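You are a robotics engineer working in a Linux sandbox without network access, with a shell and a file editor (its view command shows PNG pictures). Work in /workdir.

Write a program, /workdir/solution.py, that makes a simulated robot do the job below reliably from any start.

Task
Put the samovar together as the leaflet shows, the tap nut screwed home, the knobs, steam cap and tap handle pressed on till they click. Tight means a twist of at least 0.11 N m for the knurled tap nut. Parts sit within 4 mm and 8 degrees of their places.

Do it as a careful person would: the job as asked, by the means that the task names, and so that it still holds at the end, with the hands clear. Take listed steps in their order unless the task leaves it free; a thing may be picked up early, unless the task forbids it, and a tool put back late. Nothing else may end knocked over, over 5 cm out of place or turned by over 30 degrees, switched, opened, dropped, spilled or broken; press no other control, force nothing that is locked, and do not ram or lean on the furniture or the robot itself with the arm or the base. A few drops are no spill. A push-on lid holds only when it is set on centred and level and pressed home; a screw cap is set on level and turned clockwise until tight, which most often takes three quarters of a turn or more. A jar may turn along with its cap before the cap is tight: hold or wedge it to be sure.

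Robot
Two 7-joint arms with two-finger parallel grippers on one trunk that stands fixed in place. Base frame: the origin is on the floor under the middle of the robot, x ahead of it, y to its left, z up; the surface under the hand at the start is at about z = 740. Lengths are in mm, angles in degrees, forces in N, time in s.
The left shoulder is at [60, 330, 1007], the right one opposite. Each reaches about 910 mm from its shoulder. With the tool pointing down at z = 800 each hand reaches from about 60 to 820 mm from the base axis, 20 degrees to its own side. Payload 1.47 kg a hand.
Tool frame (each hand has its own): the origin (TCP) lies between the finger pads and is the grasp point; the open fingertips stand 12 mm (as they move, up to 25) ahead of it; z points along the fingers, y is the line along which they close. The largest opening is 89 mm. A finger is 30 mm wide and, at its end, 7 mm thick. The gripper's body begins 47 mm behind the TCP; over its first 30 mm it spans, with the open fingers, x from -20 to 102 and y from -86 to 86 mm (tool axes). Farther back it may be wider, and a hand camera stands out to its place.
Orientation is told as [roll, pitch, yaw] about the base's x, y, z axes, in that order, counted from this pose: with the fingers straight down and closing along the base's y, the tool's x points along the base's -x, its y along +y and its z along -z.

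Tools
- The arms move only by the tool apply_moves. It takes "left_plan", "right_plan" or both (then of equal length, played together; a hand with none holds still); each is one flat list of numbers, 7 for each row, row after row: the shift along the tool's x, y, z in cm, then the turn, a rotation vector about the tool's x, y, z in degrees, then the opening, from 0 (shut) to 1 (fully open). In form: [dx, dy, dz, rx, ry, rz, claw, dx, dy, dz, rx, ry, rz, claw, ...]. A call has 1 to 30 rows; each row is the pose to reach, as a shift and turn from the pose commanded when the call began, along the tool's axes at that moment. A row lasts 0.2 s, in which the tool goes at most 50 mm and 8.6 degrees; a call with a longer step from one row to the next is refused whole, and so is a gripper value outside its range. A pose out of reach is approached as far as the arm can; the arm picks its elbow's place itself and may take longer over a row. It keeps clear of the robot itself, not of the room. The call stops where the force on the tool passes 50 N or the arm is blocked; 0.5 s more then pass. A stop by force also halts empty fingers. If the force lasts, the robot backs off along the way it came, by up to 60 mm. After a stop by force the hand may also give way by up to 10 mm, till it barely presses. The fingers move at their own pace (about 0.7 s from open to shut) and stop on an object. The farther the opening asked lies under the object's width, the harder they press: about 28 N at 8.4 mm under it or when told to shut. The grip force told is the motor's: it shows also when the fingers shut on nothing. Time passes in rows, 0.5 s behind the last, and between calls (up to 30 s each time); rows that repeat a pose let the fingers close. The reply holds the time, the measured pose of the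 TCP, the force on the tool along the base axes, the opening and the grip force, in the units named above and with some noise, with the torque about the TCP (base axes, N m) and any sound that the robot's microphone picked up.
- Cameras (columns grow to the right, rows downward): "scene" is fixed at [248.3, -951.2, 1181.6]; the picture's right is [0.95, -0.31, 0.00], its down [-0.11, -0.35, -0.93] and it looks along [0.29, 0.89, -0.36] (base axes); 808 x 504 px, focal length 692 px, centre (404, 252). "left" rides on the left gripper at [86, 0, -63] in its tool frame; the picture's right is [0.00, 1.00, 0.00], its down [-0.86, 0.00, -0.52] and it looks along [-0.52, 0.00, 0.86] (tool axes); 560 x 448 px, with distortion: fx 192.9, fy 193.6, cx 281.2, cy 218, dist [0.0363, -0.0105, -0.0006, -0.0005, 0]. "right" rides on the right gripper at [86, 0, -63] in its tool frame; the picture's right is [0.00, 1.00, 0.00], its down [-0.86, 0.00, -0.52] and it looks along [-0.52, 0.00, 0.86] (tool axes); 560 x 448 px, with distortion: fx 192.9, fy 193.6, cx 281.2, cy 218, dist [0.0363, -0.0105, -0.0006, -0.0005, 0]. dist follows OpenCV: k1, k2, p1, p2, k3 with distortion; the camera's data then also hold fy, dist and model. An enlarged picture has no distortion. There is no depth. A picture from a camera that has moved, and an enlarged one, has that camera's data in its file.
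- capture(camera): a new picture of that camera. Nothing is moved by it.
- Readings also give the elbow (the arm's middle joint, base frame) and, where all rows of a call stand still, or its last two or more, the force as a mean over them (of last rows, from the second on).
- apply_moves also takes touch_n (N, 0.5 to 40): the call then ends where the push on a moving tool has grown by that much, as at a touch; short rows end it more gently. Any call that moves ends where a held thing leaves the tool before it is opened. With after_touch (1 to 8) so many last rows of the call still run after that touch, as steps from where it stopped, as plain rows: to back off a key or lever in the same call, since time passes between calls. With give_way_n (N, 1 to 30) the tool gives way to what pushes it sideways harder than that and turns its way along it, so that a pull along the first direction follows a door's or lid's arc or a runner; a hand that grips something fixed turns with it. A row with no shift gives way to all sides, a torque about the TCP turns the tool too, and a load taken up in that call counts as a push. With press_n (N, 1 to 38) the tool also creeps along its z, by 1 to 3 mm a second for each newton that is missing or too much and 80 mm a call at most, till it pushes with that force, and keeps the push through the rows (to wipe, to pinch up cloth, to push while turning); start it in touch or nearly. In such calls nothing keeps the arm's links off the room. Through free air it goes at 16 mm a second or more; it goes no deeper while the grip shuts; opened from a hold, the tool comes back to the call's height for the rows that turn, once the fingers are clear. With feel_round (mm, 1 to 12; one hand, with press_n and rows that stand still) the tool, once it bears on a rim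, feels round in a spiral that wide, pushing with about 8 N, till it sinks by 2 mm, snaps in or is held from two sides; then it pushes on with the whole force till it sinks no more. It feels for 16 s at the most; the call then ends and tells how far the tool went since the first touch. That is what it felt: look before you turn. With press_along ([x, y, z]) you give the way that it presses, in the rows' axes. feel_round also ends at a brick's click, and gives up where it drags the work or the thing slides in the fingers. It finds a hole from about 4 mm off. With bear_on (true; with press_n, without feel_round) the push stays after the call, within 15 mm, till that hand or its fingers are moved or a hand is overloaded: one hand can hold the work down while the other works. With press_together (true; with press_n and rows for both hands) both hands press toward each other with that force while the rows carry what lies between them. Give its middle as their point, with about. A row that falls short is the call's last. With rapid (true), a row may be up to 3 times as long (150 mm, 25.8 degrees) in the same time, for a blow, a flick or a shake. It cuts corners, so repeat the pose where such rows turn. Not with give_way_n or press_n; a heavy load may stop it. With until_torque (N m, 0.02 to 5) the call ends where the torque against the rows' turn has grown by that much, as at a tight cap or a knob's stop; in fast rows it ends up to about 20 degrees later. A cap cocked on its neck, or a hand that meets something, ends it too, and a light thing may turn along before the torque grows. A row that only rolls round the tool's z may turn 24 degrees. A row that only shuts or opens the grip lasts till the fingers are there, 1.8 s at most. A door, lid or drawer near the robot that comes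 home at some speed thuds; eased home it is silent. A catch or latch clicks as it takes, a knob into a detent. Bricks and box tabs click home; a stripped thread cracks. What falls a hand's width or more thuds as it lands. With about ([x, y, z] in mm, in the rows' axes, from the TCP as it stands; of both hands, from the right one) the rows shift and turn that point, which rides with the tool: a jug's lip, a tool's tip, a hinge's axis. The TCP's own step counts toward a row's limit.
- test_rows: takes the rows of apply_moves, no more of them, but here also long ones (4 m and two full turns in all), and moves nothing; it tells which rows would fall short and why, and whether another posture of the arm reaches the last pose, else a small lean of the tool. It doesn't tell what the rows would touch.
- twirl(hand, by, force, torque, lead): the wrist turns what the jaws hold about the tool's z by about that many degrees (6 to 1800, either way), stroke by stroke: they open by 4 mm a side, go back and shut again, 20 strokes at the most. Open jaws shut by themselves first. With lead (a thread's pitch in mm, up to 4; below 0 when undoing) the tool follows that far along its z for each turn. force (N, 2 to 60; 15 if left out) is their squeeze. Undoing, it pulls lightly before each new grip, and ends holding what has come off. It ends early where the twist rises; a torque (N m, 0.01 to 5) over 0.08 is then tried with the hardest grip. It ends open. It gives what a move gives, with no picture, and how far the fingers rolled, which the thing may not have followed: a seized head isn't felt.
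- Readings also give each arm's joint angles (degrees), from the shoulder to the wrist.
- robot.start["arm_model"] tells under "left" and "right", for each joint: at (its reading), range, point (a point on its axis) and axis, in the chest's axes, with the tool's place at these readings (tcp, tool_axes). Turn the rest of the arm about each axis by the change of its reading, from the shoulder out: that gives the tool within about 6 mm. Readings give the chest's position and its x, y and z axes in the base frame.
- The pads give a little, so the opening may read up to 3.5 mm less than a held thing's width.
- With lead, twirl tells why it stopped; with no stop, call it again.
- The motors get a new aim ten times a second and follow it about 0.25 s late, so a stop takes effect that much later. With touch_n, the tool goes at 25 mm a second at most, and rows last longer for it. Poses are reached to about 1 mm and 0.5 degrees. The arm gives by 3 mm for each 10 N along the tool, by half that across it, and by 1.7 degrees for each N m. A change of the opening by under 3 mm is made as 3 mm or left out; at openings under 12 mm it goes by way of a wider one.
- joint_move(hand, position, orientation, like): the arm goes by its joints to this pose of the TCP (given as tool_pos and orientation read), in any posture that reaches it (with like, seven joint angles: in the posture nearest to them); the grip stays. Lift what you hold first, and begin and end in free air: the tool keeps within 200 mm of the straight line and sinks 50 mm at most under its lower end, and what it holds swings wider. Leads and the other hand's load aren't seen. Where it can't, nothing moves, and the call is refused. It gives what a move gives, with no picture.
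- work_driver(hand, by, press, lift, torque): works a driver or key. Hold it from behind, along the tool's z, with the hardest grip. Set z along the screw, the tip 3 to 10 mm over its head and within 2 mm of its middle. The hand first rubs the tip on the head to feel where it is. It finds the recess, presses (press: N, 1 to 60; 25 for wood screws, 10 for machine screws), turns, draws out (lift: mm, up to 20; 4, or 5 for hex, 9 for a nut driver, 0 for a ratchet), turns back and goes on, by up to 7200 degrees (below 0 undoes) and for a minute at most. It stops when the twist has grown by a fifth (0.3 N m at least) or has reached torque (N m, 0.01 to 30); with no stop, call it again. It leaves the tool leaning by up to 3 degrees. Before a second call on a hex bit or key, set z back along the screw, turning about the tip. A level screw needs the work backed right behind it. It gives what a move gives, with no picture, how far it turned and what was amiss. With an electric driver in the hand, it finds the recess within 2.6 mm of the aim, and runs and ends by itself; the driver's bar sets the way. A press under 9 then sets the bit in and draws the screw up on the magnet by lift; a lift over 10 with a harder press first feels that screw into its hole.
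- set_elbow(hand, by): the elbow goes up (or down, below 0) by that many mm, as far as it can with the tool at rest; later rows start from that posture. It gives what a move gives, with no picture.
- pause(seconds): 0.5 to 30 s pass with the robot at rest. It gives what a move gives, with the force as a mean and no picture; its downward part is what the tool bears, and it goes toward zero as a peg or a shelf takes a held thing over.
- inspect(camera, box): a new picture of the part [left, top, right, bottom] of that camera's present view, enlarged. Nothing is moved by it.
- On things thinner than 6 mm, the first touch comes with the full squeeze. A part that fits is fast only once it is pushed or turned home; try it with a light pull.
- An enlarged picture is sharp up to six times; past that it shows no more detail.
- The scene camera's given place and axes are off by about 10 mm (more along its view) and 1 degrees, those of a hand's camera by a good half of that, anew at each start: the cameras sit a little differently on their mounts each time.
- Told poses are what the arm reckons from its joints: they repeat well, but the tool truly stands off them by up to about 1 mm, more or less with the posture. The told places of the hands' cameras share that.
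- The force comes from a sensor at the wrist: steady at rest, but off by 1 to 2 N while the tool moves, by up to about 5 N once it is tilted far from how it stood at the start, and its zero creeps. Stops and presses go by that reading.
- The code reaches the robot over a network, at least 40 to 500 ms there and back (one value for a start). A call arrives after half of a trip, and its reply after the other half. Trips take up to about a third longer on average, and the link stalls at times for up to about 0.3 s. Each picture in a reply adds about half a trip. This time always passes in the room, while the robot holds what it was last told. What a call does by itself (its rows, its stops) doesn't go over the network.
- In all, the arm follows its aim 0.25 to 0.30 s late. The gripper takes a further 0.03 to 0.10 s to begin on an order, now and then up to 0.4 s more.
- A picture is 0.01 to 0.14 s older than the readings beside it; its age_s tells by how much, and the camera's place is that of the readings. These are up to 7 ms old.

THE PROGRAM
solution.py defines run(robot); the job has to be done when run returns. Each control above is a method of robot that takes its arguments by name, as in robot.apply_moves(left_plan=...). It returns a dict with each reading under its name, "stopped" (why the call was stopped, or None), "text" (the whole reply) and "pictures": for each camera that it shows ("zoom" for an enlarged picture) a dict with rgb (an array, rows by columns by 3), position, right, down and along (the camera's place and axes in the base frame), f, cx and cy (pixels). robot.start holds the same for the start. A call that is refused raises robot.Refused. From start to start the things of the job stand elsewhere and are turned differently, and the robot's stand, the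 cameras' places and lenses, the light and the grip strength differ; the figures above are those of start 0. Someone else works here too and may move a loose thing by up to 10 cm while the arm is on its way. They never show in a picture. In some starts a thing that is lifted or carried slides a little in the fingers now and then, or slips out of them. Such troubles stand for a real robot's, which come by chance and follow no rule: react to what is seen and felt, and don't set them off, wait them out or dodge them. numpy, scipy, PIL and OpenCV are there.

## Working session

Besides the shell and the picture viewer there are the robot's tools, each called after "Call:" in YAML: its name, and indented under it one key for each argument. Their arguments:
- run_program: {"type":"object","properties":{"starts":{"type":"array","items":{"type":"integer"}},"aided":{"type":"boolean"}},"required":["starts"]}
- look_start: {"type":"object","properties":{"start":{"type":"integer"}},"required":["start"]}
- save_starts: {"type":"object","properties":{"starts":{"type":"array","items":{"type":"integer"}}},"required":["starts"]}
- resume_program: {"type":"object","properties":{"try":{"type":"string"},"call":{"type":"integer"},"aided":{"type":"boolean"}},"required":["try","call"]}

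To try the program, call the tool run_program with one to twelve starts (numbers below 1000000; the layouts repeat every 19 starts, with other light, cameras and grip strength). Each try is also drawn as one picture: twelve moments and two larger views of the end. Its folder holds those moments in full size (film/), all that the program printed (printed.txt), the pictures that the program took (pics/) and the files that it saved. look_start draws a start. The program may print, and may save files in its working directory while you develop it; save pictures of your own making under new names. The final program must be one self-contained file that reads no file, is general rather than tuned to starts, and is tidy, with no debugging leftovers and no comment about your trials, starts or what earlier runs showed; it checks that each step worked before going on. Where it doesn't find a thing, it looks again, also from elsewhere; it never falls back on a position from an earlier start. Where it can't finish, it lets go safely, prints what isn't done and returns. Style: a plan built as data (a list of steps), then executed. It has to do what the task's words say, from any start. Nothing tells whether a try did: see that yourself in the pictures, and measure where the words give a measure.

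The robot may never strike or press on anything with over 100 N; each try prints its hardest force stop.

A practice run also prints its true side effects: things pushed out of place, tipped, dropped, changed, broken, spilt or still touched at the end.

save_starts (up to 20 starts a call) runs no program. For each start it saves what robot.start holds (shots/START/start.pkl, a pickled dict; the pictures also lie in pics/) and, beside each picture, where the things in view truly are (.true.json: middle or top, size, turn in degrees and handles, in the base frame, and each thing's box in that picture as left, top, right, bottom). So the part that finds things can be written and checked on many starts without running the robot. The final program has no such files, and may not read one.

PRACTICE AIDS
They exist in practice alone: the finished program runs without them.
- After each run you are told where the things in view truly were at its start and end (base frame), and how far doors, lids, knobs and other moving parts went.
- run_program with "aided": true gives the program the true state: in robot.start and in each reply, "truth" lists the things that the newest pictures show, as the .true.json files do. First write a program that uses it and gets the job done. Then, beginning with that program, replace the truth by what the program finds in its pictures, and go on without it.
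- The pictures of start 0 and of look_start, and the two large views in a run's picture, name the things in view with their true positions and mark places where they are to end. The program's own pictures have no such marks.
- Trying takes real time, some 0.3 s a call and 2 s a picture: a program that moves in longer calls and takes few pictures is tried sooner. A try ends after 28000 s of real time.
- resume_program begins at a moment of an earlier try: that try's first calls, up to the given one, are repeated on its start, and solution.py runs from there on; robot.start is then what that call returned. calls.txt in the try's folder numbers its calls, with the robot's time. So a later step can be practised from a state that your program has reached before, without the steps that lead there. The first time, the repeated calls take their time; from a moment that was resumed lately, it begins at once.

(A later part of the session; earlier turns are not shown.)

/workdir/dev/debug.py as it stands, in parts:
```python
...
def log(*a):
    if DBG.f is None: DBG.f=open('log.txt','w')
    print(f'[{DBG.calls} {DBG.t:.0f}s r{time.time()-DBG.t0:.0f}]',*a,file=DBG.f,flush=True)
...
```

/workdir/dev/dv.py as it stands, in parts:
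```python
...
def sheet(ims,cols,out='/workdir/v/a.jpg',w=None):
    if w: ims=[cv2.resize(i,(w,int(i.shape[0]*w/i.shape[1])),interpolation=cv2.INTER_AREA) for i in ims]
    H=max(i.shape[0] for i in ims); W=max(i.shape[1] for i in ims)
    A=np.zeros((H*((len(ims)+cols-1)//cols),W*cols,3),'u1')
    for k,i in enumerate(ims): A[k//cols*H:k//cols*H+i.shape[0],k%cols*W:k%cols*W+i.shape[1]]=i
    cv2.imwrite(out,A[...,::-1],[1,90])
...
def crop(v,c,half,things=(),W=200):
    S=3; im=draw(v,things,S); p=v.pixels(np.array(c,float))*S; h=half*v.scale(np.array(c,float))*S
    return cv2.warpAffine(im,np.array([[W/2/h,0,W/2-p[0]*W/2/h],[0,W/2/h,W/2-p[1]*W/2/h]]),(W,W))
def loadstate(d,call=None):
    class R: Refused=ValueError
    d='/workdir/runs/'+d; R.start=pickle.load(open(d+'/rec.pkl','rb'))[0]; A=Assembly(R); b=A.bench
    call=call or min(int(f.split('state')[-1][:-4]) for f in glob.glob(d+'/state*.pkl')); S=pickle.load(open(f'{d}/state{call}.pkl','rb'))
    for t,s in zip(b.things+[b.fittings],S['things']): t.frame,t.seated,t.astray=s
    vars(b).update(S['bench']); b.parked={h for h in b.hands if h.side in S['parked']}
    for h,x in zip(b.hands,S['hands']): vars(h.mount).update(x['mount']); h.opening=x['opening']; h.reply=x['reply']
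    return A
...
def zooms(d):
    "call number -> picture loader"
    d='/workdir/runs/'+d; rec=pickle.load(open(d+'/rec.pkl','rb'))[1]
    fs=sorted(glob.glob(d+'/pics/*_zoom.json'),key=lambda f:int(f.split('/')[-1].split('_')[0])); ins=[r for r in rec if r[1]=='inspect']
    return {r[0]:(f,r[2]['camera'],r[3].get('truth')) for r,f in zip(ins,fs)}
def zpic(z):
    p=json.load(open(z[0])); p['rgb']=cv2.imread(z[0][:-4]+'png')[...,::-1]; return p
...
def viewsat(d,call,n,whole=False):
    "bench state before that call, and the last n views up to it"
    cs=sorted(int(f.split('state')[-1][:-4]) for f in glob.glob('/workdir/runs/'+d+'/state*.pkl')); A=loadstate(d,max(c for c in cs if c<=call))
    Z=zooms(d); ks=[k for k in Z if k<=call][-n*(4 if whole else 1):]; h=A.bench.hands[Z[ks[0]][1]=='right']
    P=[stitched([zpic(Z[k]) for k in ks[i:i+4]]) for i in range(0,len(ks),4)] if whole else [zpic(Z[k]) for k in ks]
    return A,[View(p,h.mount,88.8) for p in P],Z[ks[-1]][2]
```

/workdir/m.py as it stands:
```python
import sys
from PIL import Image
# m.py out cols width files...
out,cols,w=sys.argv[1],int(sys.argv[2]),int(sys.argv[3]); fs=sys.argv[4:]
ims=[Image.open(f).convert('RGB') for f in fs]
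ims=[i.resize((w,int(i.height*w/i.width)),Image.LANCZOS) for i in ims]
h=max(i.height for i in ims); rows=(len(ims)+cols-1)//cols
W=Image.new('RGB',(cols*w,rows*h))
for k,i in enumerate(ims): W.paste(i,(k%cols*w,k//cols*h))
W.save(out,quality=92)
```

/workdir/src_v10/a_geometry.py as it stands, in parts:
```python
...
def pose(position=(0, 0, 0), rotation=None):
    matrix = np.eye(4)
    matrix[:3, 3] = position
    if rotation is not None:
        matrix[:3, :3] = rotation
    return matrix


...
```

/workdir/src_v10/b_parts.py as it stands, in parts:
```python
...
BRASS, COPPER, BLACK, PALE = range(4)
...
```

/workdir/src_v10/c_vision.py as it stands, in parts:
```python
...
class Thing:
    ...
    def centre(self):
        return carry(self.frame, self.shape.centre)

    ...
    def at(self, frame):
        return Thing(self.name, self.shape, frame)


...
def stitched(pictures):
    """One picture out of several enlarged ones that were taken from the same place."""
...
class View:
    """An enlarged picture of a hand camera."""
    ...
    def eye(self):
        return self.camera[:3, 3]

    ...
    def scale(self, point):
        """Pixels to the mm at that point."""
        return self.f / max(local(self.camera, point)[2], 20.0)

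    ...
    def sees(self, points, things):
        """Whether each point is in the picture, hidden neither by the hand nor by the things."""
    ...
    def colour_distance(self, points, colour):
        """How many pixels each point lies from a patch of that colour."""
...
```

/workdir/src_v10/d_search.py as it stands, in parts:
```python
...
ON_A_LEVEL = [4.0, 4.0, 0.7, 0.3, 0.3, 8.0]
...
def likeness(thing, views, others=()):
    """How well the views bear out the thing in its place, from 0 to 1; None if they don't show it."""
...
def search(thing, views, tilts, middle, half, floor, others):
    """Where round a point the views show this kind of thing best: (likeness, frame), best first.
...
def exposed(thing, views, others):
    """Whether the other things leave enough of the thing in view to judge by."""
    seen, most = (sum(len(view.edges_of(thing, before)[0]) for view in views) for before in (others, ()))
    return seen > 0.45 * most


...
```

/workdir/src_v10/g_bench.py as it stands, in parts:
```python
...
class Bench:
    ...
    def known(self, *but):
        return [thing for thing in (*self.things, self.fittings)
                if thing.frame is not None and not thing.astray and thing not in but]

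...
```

```bash
cd /workdir && grep 'see readings' runs/034_start236/log.txt | head -10 | cut -c1-170; cat > /tmp/a.py <<'E'
exec(open('/workdir/dev/dv.py').read())
A,V,_=viewsat('034_start236',178,3)
A2,V2,_=viewsat('034_start236',184,2)
A3,V3,_=viewsat('034_start236',219,3,True)
ims=[v.rgb for v in V+V2]
ims=[(255*(i/255.)**.7).astype('u1') for i in ims]
ims+=[crop(v,(600,-432,750),60,(),400) for v in V3]
sheet(ims,4,w=450)
b=A.bench
for t in b.things: print(t.name,None if t.frame is None else (t.centre,round(t.lean)))
print(b.trays[1])
E
OMP_NUM_THREADS=1 python3 /tmp/a.py
```

```text
[178 473s r1028]   see readings tap handle 0.69 moved [ 0.07  4.56  0.16 -0.44  0.32  6.55] at [ 604.28 -445.27  756.04] lean 102.7 err 
[178 473s r1029]   see readings tap handle 0.68 moved [ 0.01  0.01  0.05  0.13 -0.02  0.06] at [ 604.29 -445.26  756.09] lean 102.7 err 
[178 473s r1029]   see readings tap handle 0.64 moved [ 0.77  4.79 -3.46  3.4   2.14  7.85] at [ 604.98 -445.04  756.42] lean 100.9 err 
[178 473s r1030]   see readings tap handle 0.69 moved [-0.28 -0.19 -1.87 -2.15 -0.19 -0.41] at [ 604.7  -445.24  754.55] lean 100.9 err 
[178 473s r1031]   see readings tap handle 0.51 moved [ -0.7    3.72  -2.57 -15.8    1.3    0.35] at [ 603.51 -446.12  761.31] lean 101.8 err 
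[178 473s r1031]   see readings tap handle 0.57 moved [ 0.64  0.25 -2.27 -2.37  0.69  1.09] at [ 604.15 -445.87  759.04] lean 101.1 err 
[178 473s r1031]   see readings tap handle 0.49 moved [ -1.35   4.42  -2.64 -19.13   1.86   0.97] at [ 602.86 -445.42  766.24] lean 101.1 err 
[178 473s r1032]   see readings tap handle 0.52 moved [ 0.92 -0.15 -2.43  0.87  3.61  0.12] at [ 603.78 -445.57  763.81] lean 97.5 err 
[273 692s r1362]   see readings tap handle 0.29 moved [ 0.11  0.35 -0.01 -0.64  0.02 -1.95] at [805.43 475.4  740.15] lean 0.6 err 
[273 692s r1363]   see readings tap handle 0.29 moved [ 0.18  0.03 -0.3  -0.17  0.17  0.19] at [805.61 475.42 739.85] lean 0.9 err 
body (array([469.68,  -6.73, 815.  ]), 0)
teapot (array([643.77, 316.33, 779.  ]), 0)
fire tube (array([612.53, 193.96, 814.  ]), 0)
lid (array([497.37, 334.9 , 759.  ]), 0)
crown (array([468.7 , 183.22, 765.  ]), 0)
basket (array([ 655.07, -235.04,  782.  ]), 0)
strainer (array([ 451.24, -402.35,  766.5 ]), 0)
drip bowl (array([612.46,   1.16, 759.3 ]), 0)
grip (array([ 465.52, -229.7 ,  752.9 ]), 90)
grip (array([ 464.8 , -313.68,  752.9 ]), 90)
teapot lid (array([ 655.1 , -409.91,  759.  ]), 0)
tap cone (array([587.8,  -0.2, 829. ]), 0)
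tap handle (array([ 583.4 , -448.94,  751.07]), 103)
tap nut (array([587.8,  -0.2, 826. ]), 0)
knob (array([ 535.23, -321.65,  755.  ]), 0)
knob (array([ 576.69, -441.99,  755.  ]), 0)
steam cap (array([ 661.02, -343.81,  751.  ]), 0)
[[   1.      0.01    0.    560.76]
 [  -0.01    1.      0.   -324.65]
 [   0.      0.      1.    740.  ]
 [   0.      0.      0.      1.  ]]
```

View /workdir/v/a.jpg

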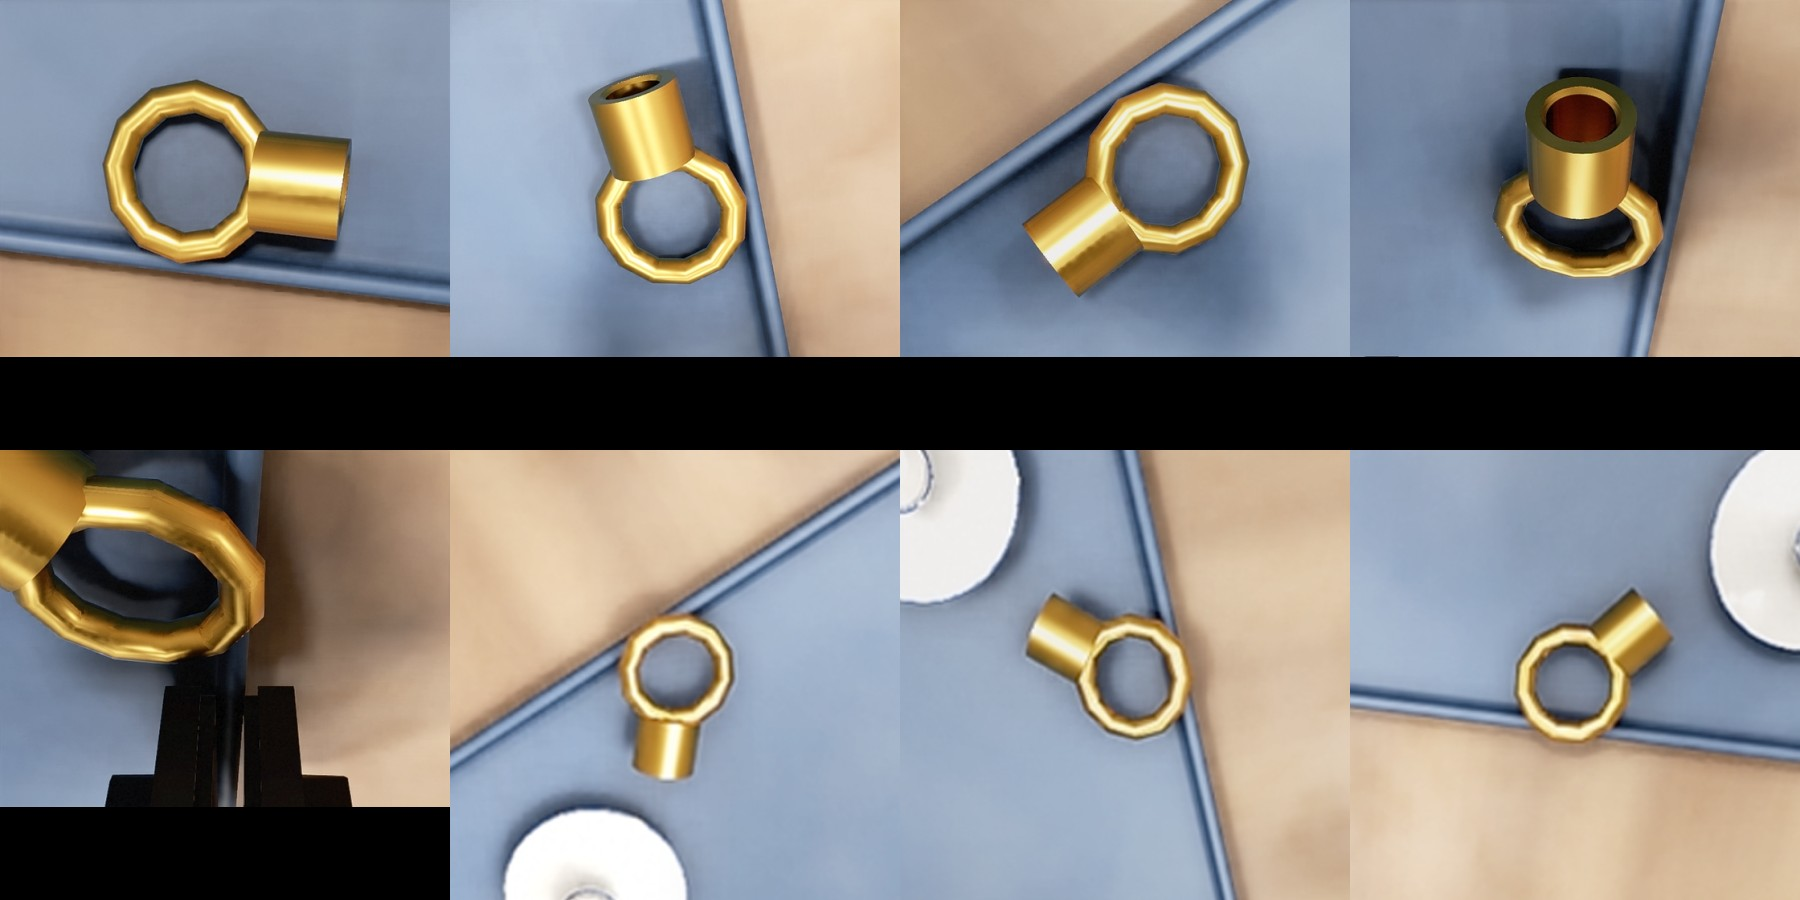

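```bash
cd /workdir && grep 'search' runs/034_start236/log.txt | head -22 | cut -c1-150; cat > /tmp/a.py <<'E'
exec(open('/workdir/dev/dv.py').read())
import re
d='034_start236'
c=[int(re.match(r'\[(\d+)',l)[1]) for l in open('/workdir/runs/'+d+'/log.txt') if 'search knob' in l][0]
A=loadstate(d); Z=zooms(d); ks=[k for k in Z if k<=c][-16:]; h=A.bench.hands[1]
V=[View(stitched([zpic(Z[k]) for k in ks[i:i+4]]),h.mount,88.8) for i in range(0,16,4)]
ims=[crop(v,c,45,(),300) for c in ((399,-317,750),(535,-322,750),(580,-445,750)) for v in V]
sheet(ims,4)
print(h.mount.balance)
E
OMP_NUM_THREADS=1 python3 /tmp/a.py
```

```text
[23 32s r98]   search teapot [0.55 0.55 0.2  0.18] [643.81 317.34 742.33] lean 1 
[23 32s r103]   search fire tube [0.58 0.25 0.22 0.19] [613.45 195.07 742.61] lean 0 
[23 32s r143]   search lid [0.77 0.22 0.2  0.17] [497.54 334.22 739.69] lean 0 
[23 32s r152]   search crown [0.54 0.25 0.21 0.15] [471.1  185.14 742.6 ] lean 0 
[52 106s r233]   search basket [0.63 0.38 0.29 0.21] [ 655.74 -235.37  740.58] lean 0 
[52 106s r243]   search strainer [0.78 0.31 0.31 0.3 ] [ 451.68 -401.54  740.23] lean 0 
[52 106s r250]   search drip bowl [0.71 0.68 0.24 0.22] [ 592.84 -280.25  741.5 ] lean 0 
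[52 106s r259]   search teapot lid [0.79 0.29 0.27 0.25] [ 654.96 -409.9   741.15] lean 0 
[52 106s r268]   search tap cone [0.69 0.38 0.31 0.29] [ 542.24 -452.81  740.36] lean 0 
[52 106s r277]   search tap nut [0.87 0.56 0.56 0.2 ] [ 580.59 -340.6   740.29] lean 0 
[52 106s r285]   search knob [0.82 0.49 0.47 0.44] [ 535.81 -321.36  740.01] lean 0 
[52 106s r293]   search knob [0.49 0.47 0.44 0.38] [ 576.01 -441.2   741.16] lean 0 
[52 106s r299]   search steam cap [0.8  0.53 0.4  0.39] [ 661.22 -343.95  740.48] lean 0 
[52 106s r340]   search grip [0.82 0.82 0.71 0.71] [ 496.52 -229.77  753.72] lean 91 
[52 106s r383]   search grip [0.71 0.71 0.29 0.29] [ 446.61 -288.57  752.47] lean 90 
[52 106s r448]   search tap handle [0.64 0.64 0.44 0.19] [ 604.29 -449.84  755.14] lean 102 
[62 150s r560]   search body [0.66 0.19 0.13 0.12] [470.56  -7.92 739.67] lean 0 
[178 473s r1033]   search tap handle [0.3] [ 595.77 -453.28  743.4 ] lean 0 
[178 473s r1034]   search tap handle [0.49 0.3  0.29] [ 604.84 -452.01  755.65] lean 103 
[219 562s r1152]   search basket [0.71 0.09 0.08 0.03] [ 653.14 -217.47  743.82] lean 0 
[219 562s r1153]   search strainer [0.85 0.28 0.14 0.13] [ 450.65 -384.2   744.63] lean 0 
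[219 562s r1155]   search grip [0.73 0.73 0.19 0.19] [ 432.46 -213.76  752.58] lean 89 
[0.97 0.91 0.89]
```

View /workdir/v/a.jpg

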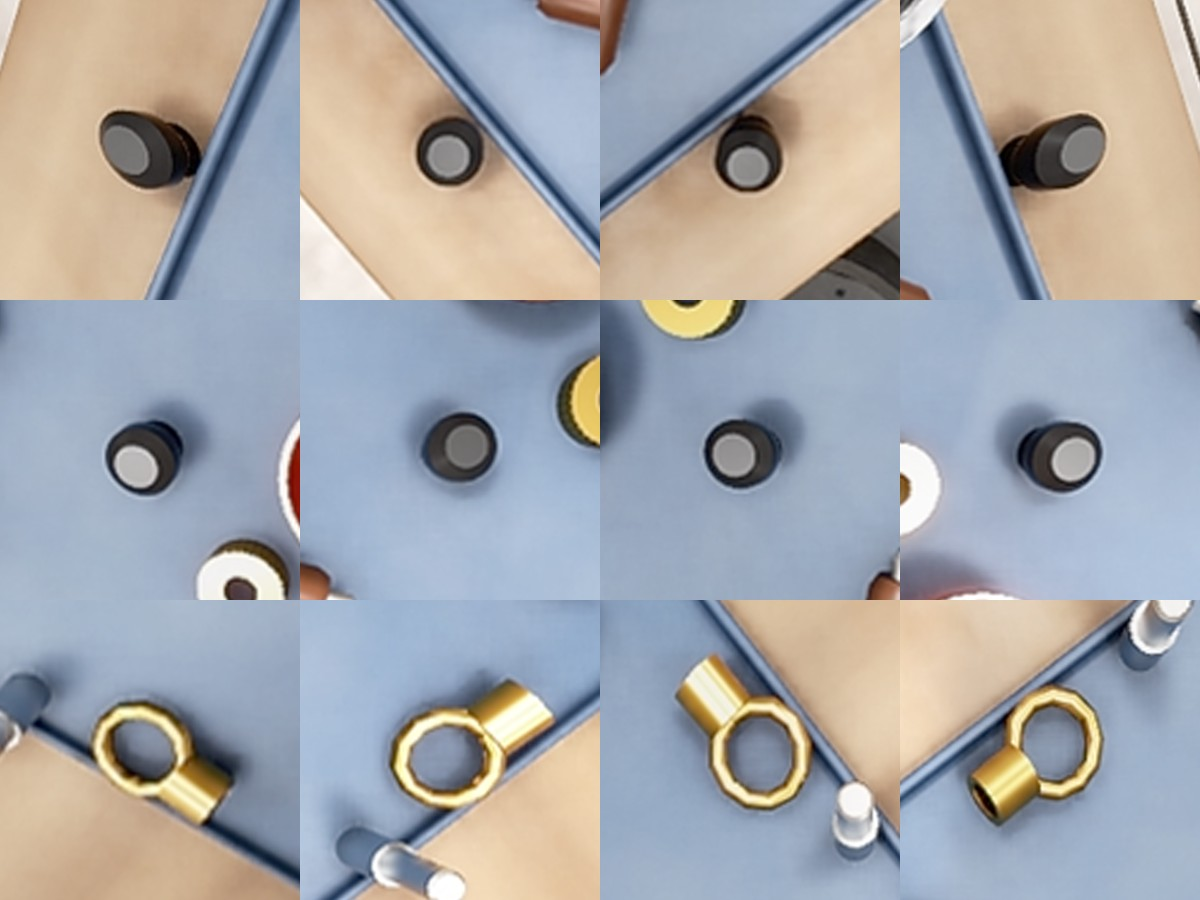

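```bash
cd /workdir && cat > /tmp/a.py <<'E'
exec(open('/workdir/dev/dv.py').read())
import re
d='034_start236'
c=[int(re.match(r'\[(\d+)',l)[1]) for l in open('/workdir/runs/'+d+'/log.txt') if 'search knob' in l][0]
A=loadstate(d); Z=zooms(d); ks=[k for k in Z if k<=c][-16:]; b=A.bench; h=b.hands[1]
V=[View(stitched([zpic(Z[k]) for k in ks[i:i+4]]),h.mount,88.8) for i in range(0,16,4)]
k2=[t for t in b.things if t.name=='knob'][1]
others=[t for t in b.known(k2) if t.name not in('steam cap','grip','tap handle','body')]
_s=settle
def settle(t,*a,**k):
    f=t.frame[:3,3]; s=_s(t,*a,**k); print('  guess',f,'->',t.frame[:3,3],round(s,2)); return s
r=search(k2,V,[np.eye(3)],b.trays[1][:3,3],240,b.floor,others)
t=k2.at(pose((399,-317,740))); print(settle(t,V,ON_A_LEVEL,others,half=3), exposed(t,V,others))
for v in V: print(v.colour_distance(t.centre[None],BLACK), v.scale(t.centre), v.sees(t.centre[None],()),likeness(t,[v],others))
for v in V:
    P=t.cloud; print((v.colour_distance(P,BLACK)<1.5).mean(), (v.colour_distance(k2.cloud,BLACK)<1.5).mean())
E
OMP_NUM_THREADS=1 python3 /tmp/a.py
```

```text
  guess [ 400.76 -316.65  740.  ] -> [ 399.5  -316.3   739.21] 0.79
  guess [ 576.76 -442.65  744.  ] -> [ 576.79 -442.53  743.17] 0.55
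  guess [ 576.76 -444.65  744.  ] -> [ 576.82 -442.56  743.16] 0.55
  guess [ 430.76 -420.65  744.  ] -> [ 430.46 -419.1   744.72] 0.36
  guess [ 660.76 -344.65  744.  ] -> [ 658.75 -345.1   744.07] 0.34
  guess [ 440.76 -422.65  744.  ] -> [ 440.42 -420.87  745.56] 0.38
  guess [ 399. -317.  740.] -> [ 399.5  -316.3   739.21] 0.79
0.7942290189762353 True
[0] 1.4175313789445703 [ True] 0.8148563109152829
[0] 1.2052497568247231 [ True] 0.886694233443426
[0] 1.1491014088818954 [ True] 0.8042988307492912
[0] 1.371903184395915 [ True] 0.6927497504664352
0.9408983451536643 0.7328605200945626
0.9787234042553191 0.4231678486997636
0.9787234042553191 0.7659574468085106
0.9078014184397163 0.6028368794326241
```

```bash
cd /workdir; ./lg 034_start240 366 430 'see readings|^\[[0-9]+\] r [0-9]+ (t8.0 )?\[[0-9.]+,-?[0-9.]+,(8[3-9]|9[3-9]|1[0-9][0-9])[0-9.]*\].* w 88' | cut -c1-180 | head -60
```

```text
[366] l 16 [581.6,39.7,1026.9] [-0.1,10.2,37.2] F [-0.2,0.2,-0.4] w 88.8 0.0 j7 -86.1 
[367] see study lid 0.86 [-0. -0. 0. 0. 0. 0.] at [582.9 -5.98 884.43] lean 0.1 err 
[367] == state steam cap
[367] plan steam cap right cost 1.2 tilt 0>0 open 37 to [533.14 -13.84 896.99]
[368] l 20 [329.9,484.8,1077.5] [-0.2,-0.1,96.7] F [0.4,0.3,-0.6] w 88.8 0.0 j7 -50.7 
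[369] r 15 [481.0,-344.4,828.2] [-0.1,-0.2,154.0] F [-0.1,0.0,0.1] w 36.7 0.1 j7 25.1 
[370] r 3 t8.0 [480.4,-344.5,795.8] [-0.1,0.2,154.5] F [-0.1,0.1,0.5] w 36.7 0.1 j7 26.4 
[371] see pick steam cap 0.96 [-0.14 -0.48 -0. 0. -0. -0.01] at [480.64 -344.83 744.] lean 0.0 err 
[372] r 3 t8.0 [480.8,-344.6,770.6] [0.0,0.2,154.5] F [-0.2,0.2,0.4] w 36.7 0.0 j7 28.0 
[373] r 1 [480.9,-344.6,770.7] [-0.1,0.2,154.5] F [-0.2,0.0,0.5] w 16.7 27.5 j7 28.0 
[374] see pick steam cap 0.96 [-0.27 0.03 -0. -0. -0. -0.] at [480.52 -344.47 744.] lean 0.0 err 
[375] r 2 [481.2,-344.4,785.9] [-0.1,0.2,154.5] F [-0.4,0.1,0.0] w 16.7 28.1 j7 27.0 
[376] r 1 [481.3,-344.7,826.7] [0.3,0.1,154.5] F [0.1,-0.1,0.3] w 16.7 28.1 j7 25.4 
[377] r 16 [514.7,-136.5,927.3] [-0.2,0.2,176.0] F [-0.2,-0.1,0.1] w 0.0 22.6 j7 29.9 heard: thud|stopped in row 10 (right hand): the held thing left the tool; the commanded pose i
[377] !! trouble in place the steam cap slipped out of the fingers
[378] r 5 t6.0 [514.7,-136.2,947.7] [-0.4,0.3,175.9] F [-0.1,0.1,0.0] w 0.0 22.8 j7 29.2 
[388] see see_samovar body 0.66 [0.55 0.76 0. -0. -0. 0.05] at [583.17 -5.81 739.99] lean 0.0 err 
[388] see see_seated lid 0.81 [-0.02 0.14 0. 0. 0. -0.3] at [583.14 -5.67 883.99] lean 0.0 err 
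[403] search steam cap [0.83 0.35 0.26 0.2] [498.27 -166.29 742.77] lean 0 
[405] r 3 t8.0 [497.8,-117.6,915.7] [0.2,10.2,90.6] F [0.0,0.3,0.0] w 88.8 0.1 j7 132.4 
[407] r 16 [452.9,-182.6,821.6] [0.1,9.9,-159.6] F [-0.2,0.0,0.1] w 88.8 0.1 j7 1.0 
[410] plan steam cap right cost 4.9 tilt -10>-10 open 37 to [501.84 -130.46 740.]
[411] r 5 [498.4,-165.3,854.6] [-0.2,-9.9,-58.7] F [-0.2,-0.1,0.0] w 36.7 0.1 j7 -77.1 
[412] r 4 t8.0 [497.8,-165.5,800.7] [-0.2,-9.8,-58.7] F [-0.2,0.3,0.0] w 36.7 0.1 j7 -69.1 
[413] see pick steam cap 0.81 [-0.72 0.77 -0. -0. -0. 0.1] at [497.62 -165.55 746.47] lean 0.0 err 
[414] r 3 t8.0 [497.3,-164.2,775.5] [0.1,-10.3,-58.2] F [-0.1,0.2,0.0] w 36.7 0.0 j7 -65.1 
[415] r 1 [497.3,-164.3,775.6] [0.1,-10.3,-58.2] F [0.0,0.1,0.1] w 16.7 28.2 j7 -65.1 
[416] see pick steam cap 0.61 [-2.46 2.45 -0. 0. -0. 0.] at [495.53 -162.87 746.47] lean 0.0 err 
[417] r 2 [497.5,-164.2,790.2] [0.1,-10.3,-58.2] F [0.1,0.2,-0.3] Tz -0.03 w 16.7 28.1 j7 -67.3 
[418] r 6 [503.7,-130.8,789.9] [0.2,-10.1,-28.5] F [-0.1,-0.1,-0.1] w 16.7 28.0 j7 -90.1 
[419] r 3 t8.0 [504.4,-130.5,784.3] [0.3,-10.6,-28.0] F [0.1,-0.2,-0.3] w 16.7 27.6 j7 -89.0 
[420] see follow_slide steam cap 0.38 [-0.01 -0.03 7.68 0. 0. -0.01] at [502.08 -130.63 757.14] lean 0.3 err 
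[420] see follow_slide steam cap 0.54 [3.89 -2.11 4.22 -6.75 -12.69 -0.04] at [505.98 -132.71 753.68] lean 14.7 err 
[420] ! slid steam cap [-2.27 -0.02 2.47 -0.01 -14.37 -0.03]
[421] r 4 t2.5 [505.2,-130.2,775.2] [0.3,-10.6,-28.1] F [-0.3,0.2,0.4] w 16.7 28.6 j7 -87.7 TOUCH4
[422] r 1 [505.2,-130.3,775.2] [0.3,-10.6,-28.0] F [-0.1,0.2,0.1] w 27.5 0.1 j7 -87.7 
[423] r 3 [504.8,-131.1,805.5] [0.3,-10.6,-28.0] F [0.1,0.0,-0.3] w 27.5 0.0 j7 -92.4 
[424] r 3 [505.2,-130.2,922.0] [0.3,-10.6,-28.0] F [-0.3,-0.2,0.1] w 27.5 0.1 j7 -112.8 
[425] r 6 [540.7,-168.9,926.8] [-0.1,10.3,-45.9] F [-0.3,0.1,0.0] w 88.3 0.1 j7 -108.8 
[426] r 3 t8.0 [541.1,-167.7,914.3] [0.1,9.9,-46.4] F [-0.1,0.2,0.2] w 88.3 0.1 j7 -107.8 
```

```bash
cd /workdir && ls runs/034_start240/*.jpg | awk -F/ '{print $3}' | awk -F_ '{n=substr($1,2)+0} n>=366&&n<=625' | tr '\n' ' '
```

```text
o367_78_readings_lid.jpg o367_79_study_lid.jpg o371_80_pick_steamcap.jpg o374_81_pick_steamcap.jpg o388_82_see_samovar_body.jpg o388_83_see_seated_lid.jpg o410_84_readings_steamcap.jpg o413_85_pick_steamcap.jpg o416_86_pick_steamcap.jpg o420_87_follow_slide_steamcap.jpg o420_88_follow_slide_steamcap.jpg o432_89_readings_steamcap.jpg o435_90_pick_steamcap.jpg o438_91_pick_steamcap.jpg o443_92_follow_slide_steamcap.jpg o443_93_follow_slide_steamcap.jpg o443_94_see_seated_lid.jpg o446_95_follow_slide_steamcap.jpg o446_96_follow_slide_steamcap.jpg o454_97_follow_slide_steamcap.jpg o454_98_follow_slide_steamcap.jpg o454_99_see_seated_lid.jpg o457_100_follow_slide_steamcap.jpg o457_101_follow_slide_steamcap.jpg o465_102_follow_slide_steamcap.jpg o465_103_follow_slide_steamcap.jpg o465_104_see_seated_lid.jpg o468_105_follow_slide_steamcap.jpg o468_106_follow_slide_steamcap.jpg o479_107_follow_slide_steamcap.jpg o479_108_follow_slide_steamcap.jpg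 o491_109_readings_steamcap.jpg o491_110_readings_steamcap.jpg o491_111_readings_steamcap.jpg o502_112_see_samovar_body.jpg o502_113_see_seated_lid.jpg o506_114_pick_steamcap.jpg o509_115_pick_steamcap.jpg o514_116_follow_slide_steamcap.jpg o514_117_follow_slide_steamcap.jpg o526_118_readings_steamcap.jpg o530_119_pick_steamcap.jpg o533_120_pick_steamcap.jpg o538_121_follow_slide_steamcap.jpg o538_122_follow_slide_steamcap.jpg o538_123_see_seated_lid.jpg o540_124_follow_slide_steamcap.jpg o540_125_follow_slide_steamcap.jpg o540_126_see_seated_lid.jpg o542_127_follow_slide_steamcap.jpg o542_128_follow_slide_steamcap.jpg o542_129_see_seated_lid.jpg o545_130_follow_slide_steamcap.jpg o545_131_follow_slide_steamcap.jpg o553_132_follow_slide_steamcap.jpg o553_133_follow_slide_steamcap.jpg o553_134_see_seated_lid.jpg o555_135_follow_slide_steamcap.jpg o555_136_follow_slide_steamcap.jpg o555_137_see_seated_lid.jpg o558_138_follow_slide_steamcap.jpg o558_139_follow_slide_steamcap.jpg o566_140_follow_slide_steamcap.jpg o566_141_follow_slide_steamcap.jpg o566_142_see_seated_lid.jpg o568_143_follow_slide_steamcap.jpg o568_144_follow_slide_steamcap.jpg o568_145_see_seated_lid.jpg o570_146_follow_slide_steamcap.jpg o570_147_follow_slide_steamcap.jpg o570_148_see_seated_lid.jpg o575_149_check_steamcap.jpg o586_150_see_samovar_body.jpg o586_151_see_seated_lid.jpg o592_152_readings_steamcap.jpg o592_153_readings_steamcap.jpg o592_154_readings_steamcap.jpg o592_155_readings_steamcap.jpg o592_156_readings_steamcap.jpg o592_157_readings_steamcap.jpg o592_158_readings_steamcap.jpg o592_159_readings_steamcap.jpg 
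```

```bash
cd /workdir/runs/034_start240 && python3 ../../m.py ../../v/a.jpg 5 360 o374_81*jpg o410_84*jpg o413_85*jpg o416_86*jpg o420_88*jpg o432_89*jpg o435_90*jpg o438_91*jpg o443_93*jpg o446_96*jpg o491_111*jpg o526_118*jpg o553_133*jpg o575_149*jpg o592_159*jpg; cd /workdir; ./lg 034_start240 430 622 '^\[[0-9]+\] r |follow_slide|see_seated' | cut -c1-150 | head -50
```

```text
[432] see readings steam cap 0.88 [0.95 1.08 6.25 -0.63 0.96 3.1] at [507.72 -131.13 746.25] lean 1.1 err 
[432] plan steam cap right cost 1.7 tilt 0>0 open 37 to [533.64 -12.72 896.99]
[435] see pick steam cap 0.87 [0.63 -0.38 -0. -0. 0. -0.44] at [508.46 -131.43 746.24] lean 0.0 err 
[438] see pick steam cap 0.64 [0.2 -0.22 -0. -0. 0.01 0.] at [508.7 -131.42 746.24] lean 0.0 err 
[475] !! trouble in place the steam cap does not go into its place
[491] see readings steam cap 0.64 [1.06 -0.48 0.96 -4.19 -4.5 1.19] at [509.05 -131.47 740.96] lean 6.1 err 
[491] see readings steam cap 0.62 [1.02 -4.51 0.57 -14.04 -2.17 -1.71] at [510.06 -135.98 741.52] lean 19.4 err 
[491] see readings steam cap 0.88 [-0.22 0.5 2.59 -0.01 0.35 0.19] at [507.77 -130.49 746.59] lean 0.4 err 
[502] see see_samovar body 0.64 [0.09 -0.07 -0. 0. 0. 0.11] at [583.37 -5.77 739.99] lean 0.0 err 
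[502] plan steam cap left cost 1.3 tilt -0>-0 open 37 to [501.84 -130.46 740.]
[504] l 24 [507.6,-130.5,928.7] [-0.1,-0.2,50.0] F [-0.2,-0.6,0.1] w 37.3 0.1 j7 -56.2 
[505] l 6 t8.0 [507.5,-130.3,798.8] [0.1,0.1,49.9] F [0.4,-0.2,-0.1] w 37.3 0.2 j7 -53.0 
[506] see pick steam cap 0.87 [-1.51 -1.29 -0. 0. -0. 0.29] at [506.31 -131.78 746.58] lean 0.0 err 
[507] l 3 t8.0 [506.7,-131.9,772.8] [0.2,0.1,49.9] F [0.2,-0.4,0.1] w 37.3 0.0 j7 -52.7 
[508] l 1 [506.7,-131.9,772.8] [0.2,0.1,49.9] F [0.1,-0.3,-0.1] w 16.7 28.2 j7 -52.7 
[509] see pick steam cap 0.66 [-2.71 -0.85 -0. 0. -0. 0.] at [503.83 -132.84 746.58] lean 0.0 err 
[510] l 2 [506.2,-132.2,788.0] [0.1,0.1,49.9] F [0.3,-0.1,-0.3] w 16.7 27.6 j7 -52.9 
[511] l 1 [506.0,-131.8,794.8] [0.1,0.1,49.9] F [0.3,-0.1,0.2] w 16.7 28.0 j7 -52.9 
[512] l 3 [505.3,-129.0,792.9] [0.1,0.1,49.9] F [0.2,-0.3,-0.1] w 16.7 28.0 j7 -52.7 
[513] l 3 t8.0 [505.0,-129.0,781.2] [0.2,0.1,49.9] F [0.0,-0.2,-0.2] w 16.7 28.3 j7 -52.6 
[515] l 5 t2.5 [505.3,-128.9,772.7] [0.1,0.1,49.9] F [0.3,-0.4,0.5] w 16.7 27.5 j7 -52.3 TOUCH4
[516] l 1 [505.3,-128.8,772.7] [0.1,0.1,49.9] F [0.2,-0.2,0.1] w 28.1 0.0 j7 -52.3 
[517] l 3 [504.7,-128.9,802.8] [0.1,0.1,49.9] F [0.6,-0.4,0.2] Tz -0.03 w 28.1 0.1 j7 -52.8 
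[518] l 2 [504.8,-129.3,864.5] [0.2,0.1,49.9] F [0.4,-0.1,-0.3] Tz -0.03 w 28.1 0.1 j7 -54.1 
[519] l 7 [547.5,-109.7,951.4] [0.0,10.0,24.0] F [-0.1,0.0,-0.1] Tz -0.03 w 88.8 0.1 j7 -94.6 
[520] l 3 t8.0 [548.4,-110.1,939.0] [-0.1,10.0,24.0] F [0.2,-0.1,0.1] Tz -0.03 w 88.8 0.1 j7 -93.6 
[522] l 16 [467.8,-94.1,931.2] [-0.1,10.1,133.6] F [0.4,-0.3,-0.2] w 88.8 0.1 j7 35.3 
[523] l 3 t8.0 [467.6,-94.5,922.2] [-0.1,10.1,133.5] F [0.0,0.0,0.0] w 88.8 0.0 j7 35.6 
[525] l 16 [480.7,-174.6,818.1] [-0.2,9.9,-115.9] F [0.3,-0.4,0.1] w 88.8 0.1 j7 138.7 
[526] see readings steam cap 0.87 [3.67 2.59 4.96 -0.01 0.47 0.32] at [505.89 -127.81 744.96] lean 0.5 err 
[526] plan steam cap left cost 2.2 tilt -0>-0 open 37 to [533.94 -12.65 896.99]
[527] l 21 [498.5,-140.4,861.7] [-0.9,-2.5,81.9] F [0.1,0.1,-0.2] Tz -0.03 w 36.7 0.1 j7 -22.3 
[528] l 11 [505.9,-127.9,838.7] [0.1,0.1,20.4] F [0.1,0.0,-0.3] w 36.7 0.1 j7 -83.0 
[529] l 4 t8.0 [505.6,-128.1,791.8] [0.1,0.1,20.5] F [0.5,0.0,0.4] w 36.7 0.0 j7 -82.2 
[530] see pick steam cap 0.67 [2.48 0.81 -0. 0. 0. -0.] at [508.43 -127. 740.] lean 0.0 err 
[531] l 3 t8.0 [508.8,-126.6,766.7] [0.0,0.1,20.0] F [0.1,-0.2,0.0] w 36.7 0.0 j7 -82.7 
[532] l 1 [508.9,-126.5,766.8] [0.0,0.1,20.0] F [0.1,0.0,0.1] w 16.7 27.7 j7 -82.7 
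[533] see pick steam cap 0.62 [1.35 0.86 0. -0. 0. -0.] at [509.67 -125.85 740.] lean 0.0 err 
[534] l 2 [508.9,-126.6,781.9] [0.1,0.1,20.0] F [0.2,0.2,-0.4] w 16.7 27.5 j7 -82.9 
[535] l 2 [508.4,-126.3,855.6] [0.1,0.1,20.0] F [0.1,-0.2,-0.2] w 16.7 27.6 j7 -84.2 
[536] l 7 [533.2,-13.8,949.8] [0.0,-0.2,22.9] F [0.0,-0.1,-0.3] w 16.7 27.6 j7 -87.5 
[537] l 3 t8.0 [533.0,-13.8,943.6] [-0.3,0.2,22.9] F [-0.2,-0.3,0.0] w 16.7 27.9 j7 -87.4 
[539] l 3 [532.4,-9.3,944.8] [0.1,-0.2,22.9] F [0.0,0.0,-0.3] w 16.7 28.4 j7 -87.5 
[541] l 3 [533.4,-13.1,944.8] [0.4,0.1,22.9] F [0.3,-0.4,-0.4] w 16.7 28.1 j7 -87.7 
[543] l 11 t3.0 [534.1,-13.2,931.5] [-0.3,0.2,22.9] F [0.6,-0.1,0.6] w 16.7 27.7 j7 -87.3 TOUCH8
[544] l 6 t8.0 [533.1,-12.8,931.7] [0.3,0.1,22.9] F [0.0,-0.1,0.0] w 16.7 28.1 j7 -87.3 TOUCH5
[546] l 8 t5.0 [534.1,-13.7,931.7] [0.3,0.1,22.9] F [0.1,-0.4,0.1] w 16.7 27.7 j7 -87.5 TOUCH6
[547] l 8 t5.0 [532.3,-13.1,931.7] [-0.4,0.1,22.9] F [0.4,-0.1,0.0] w 16.7 28.1 j7 -87.2 TOUCH6
[548] l 8 t5.0 [534.6,-12.2,931.4] [0.2,0.1,22.9] F [0.4,-0.1,0.1] w 16.7 28.1 j7 -87.8 TOUCH7
[549] l 7 t5.0 [532.5,-13.9,931.5] [0.2,0.1,22.9] F [0.3,-0.6,0.3] w 16.7 28.5 j7 -87.6 TOUCH6
```

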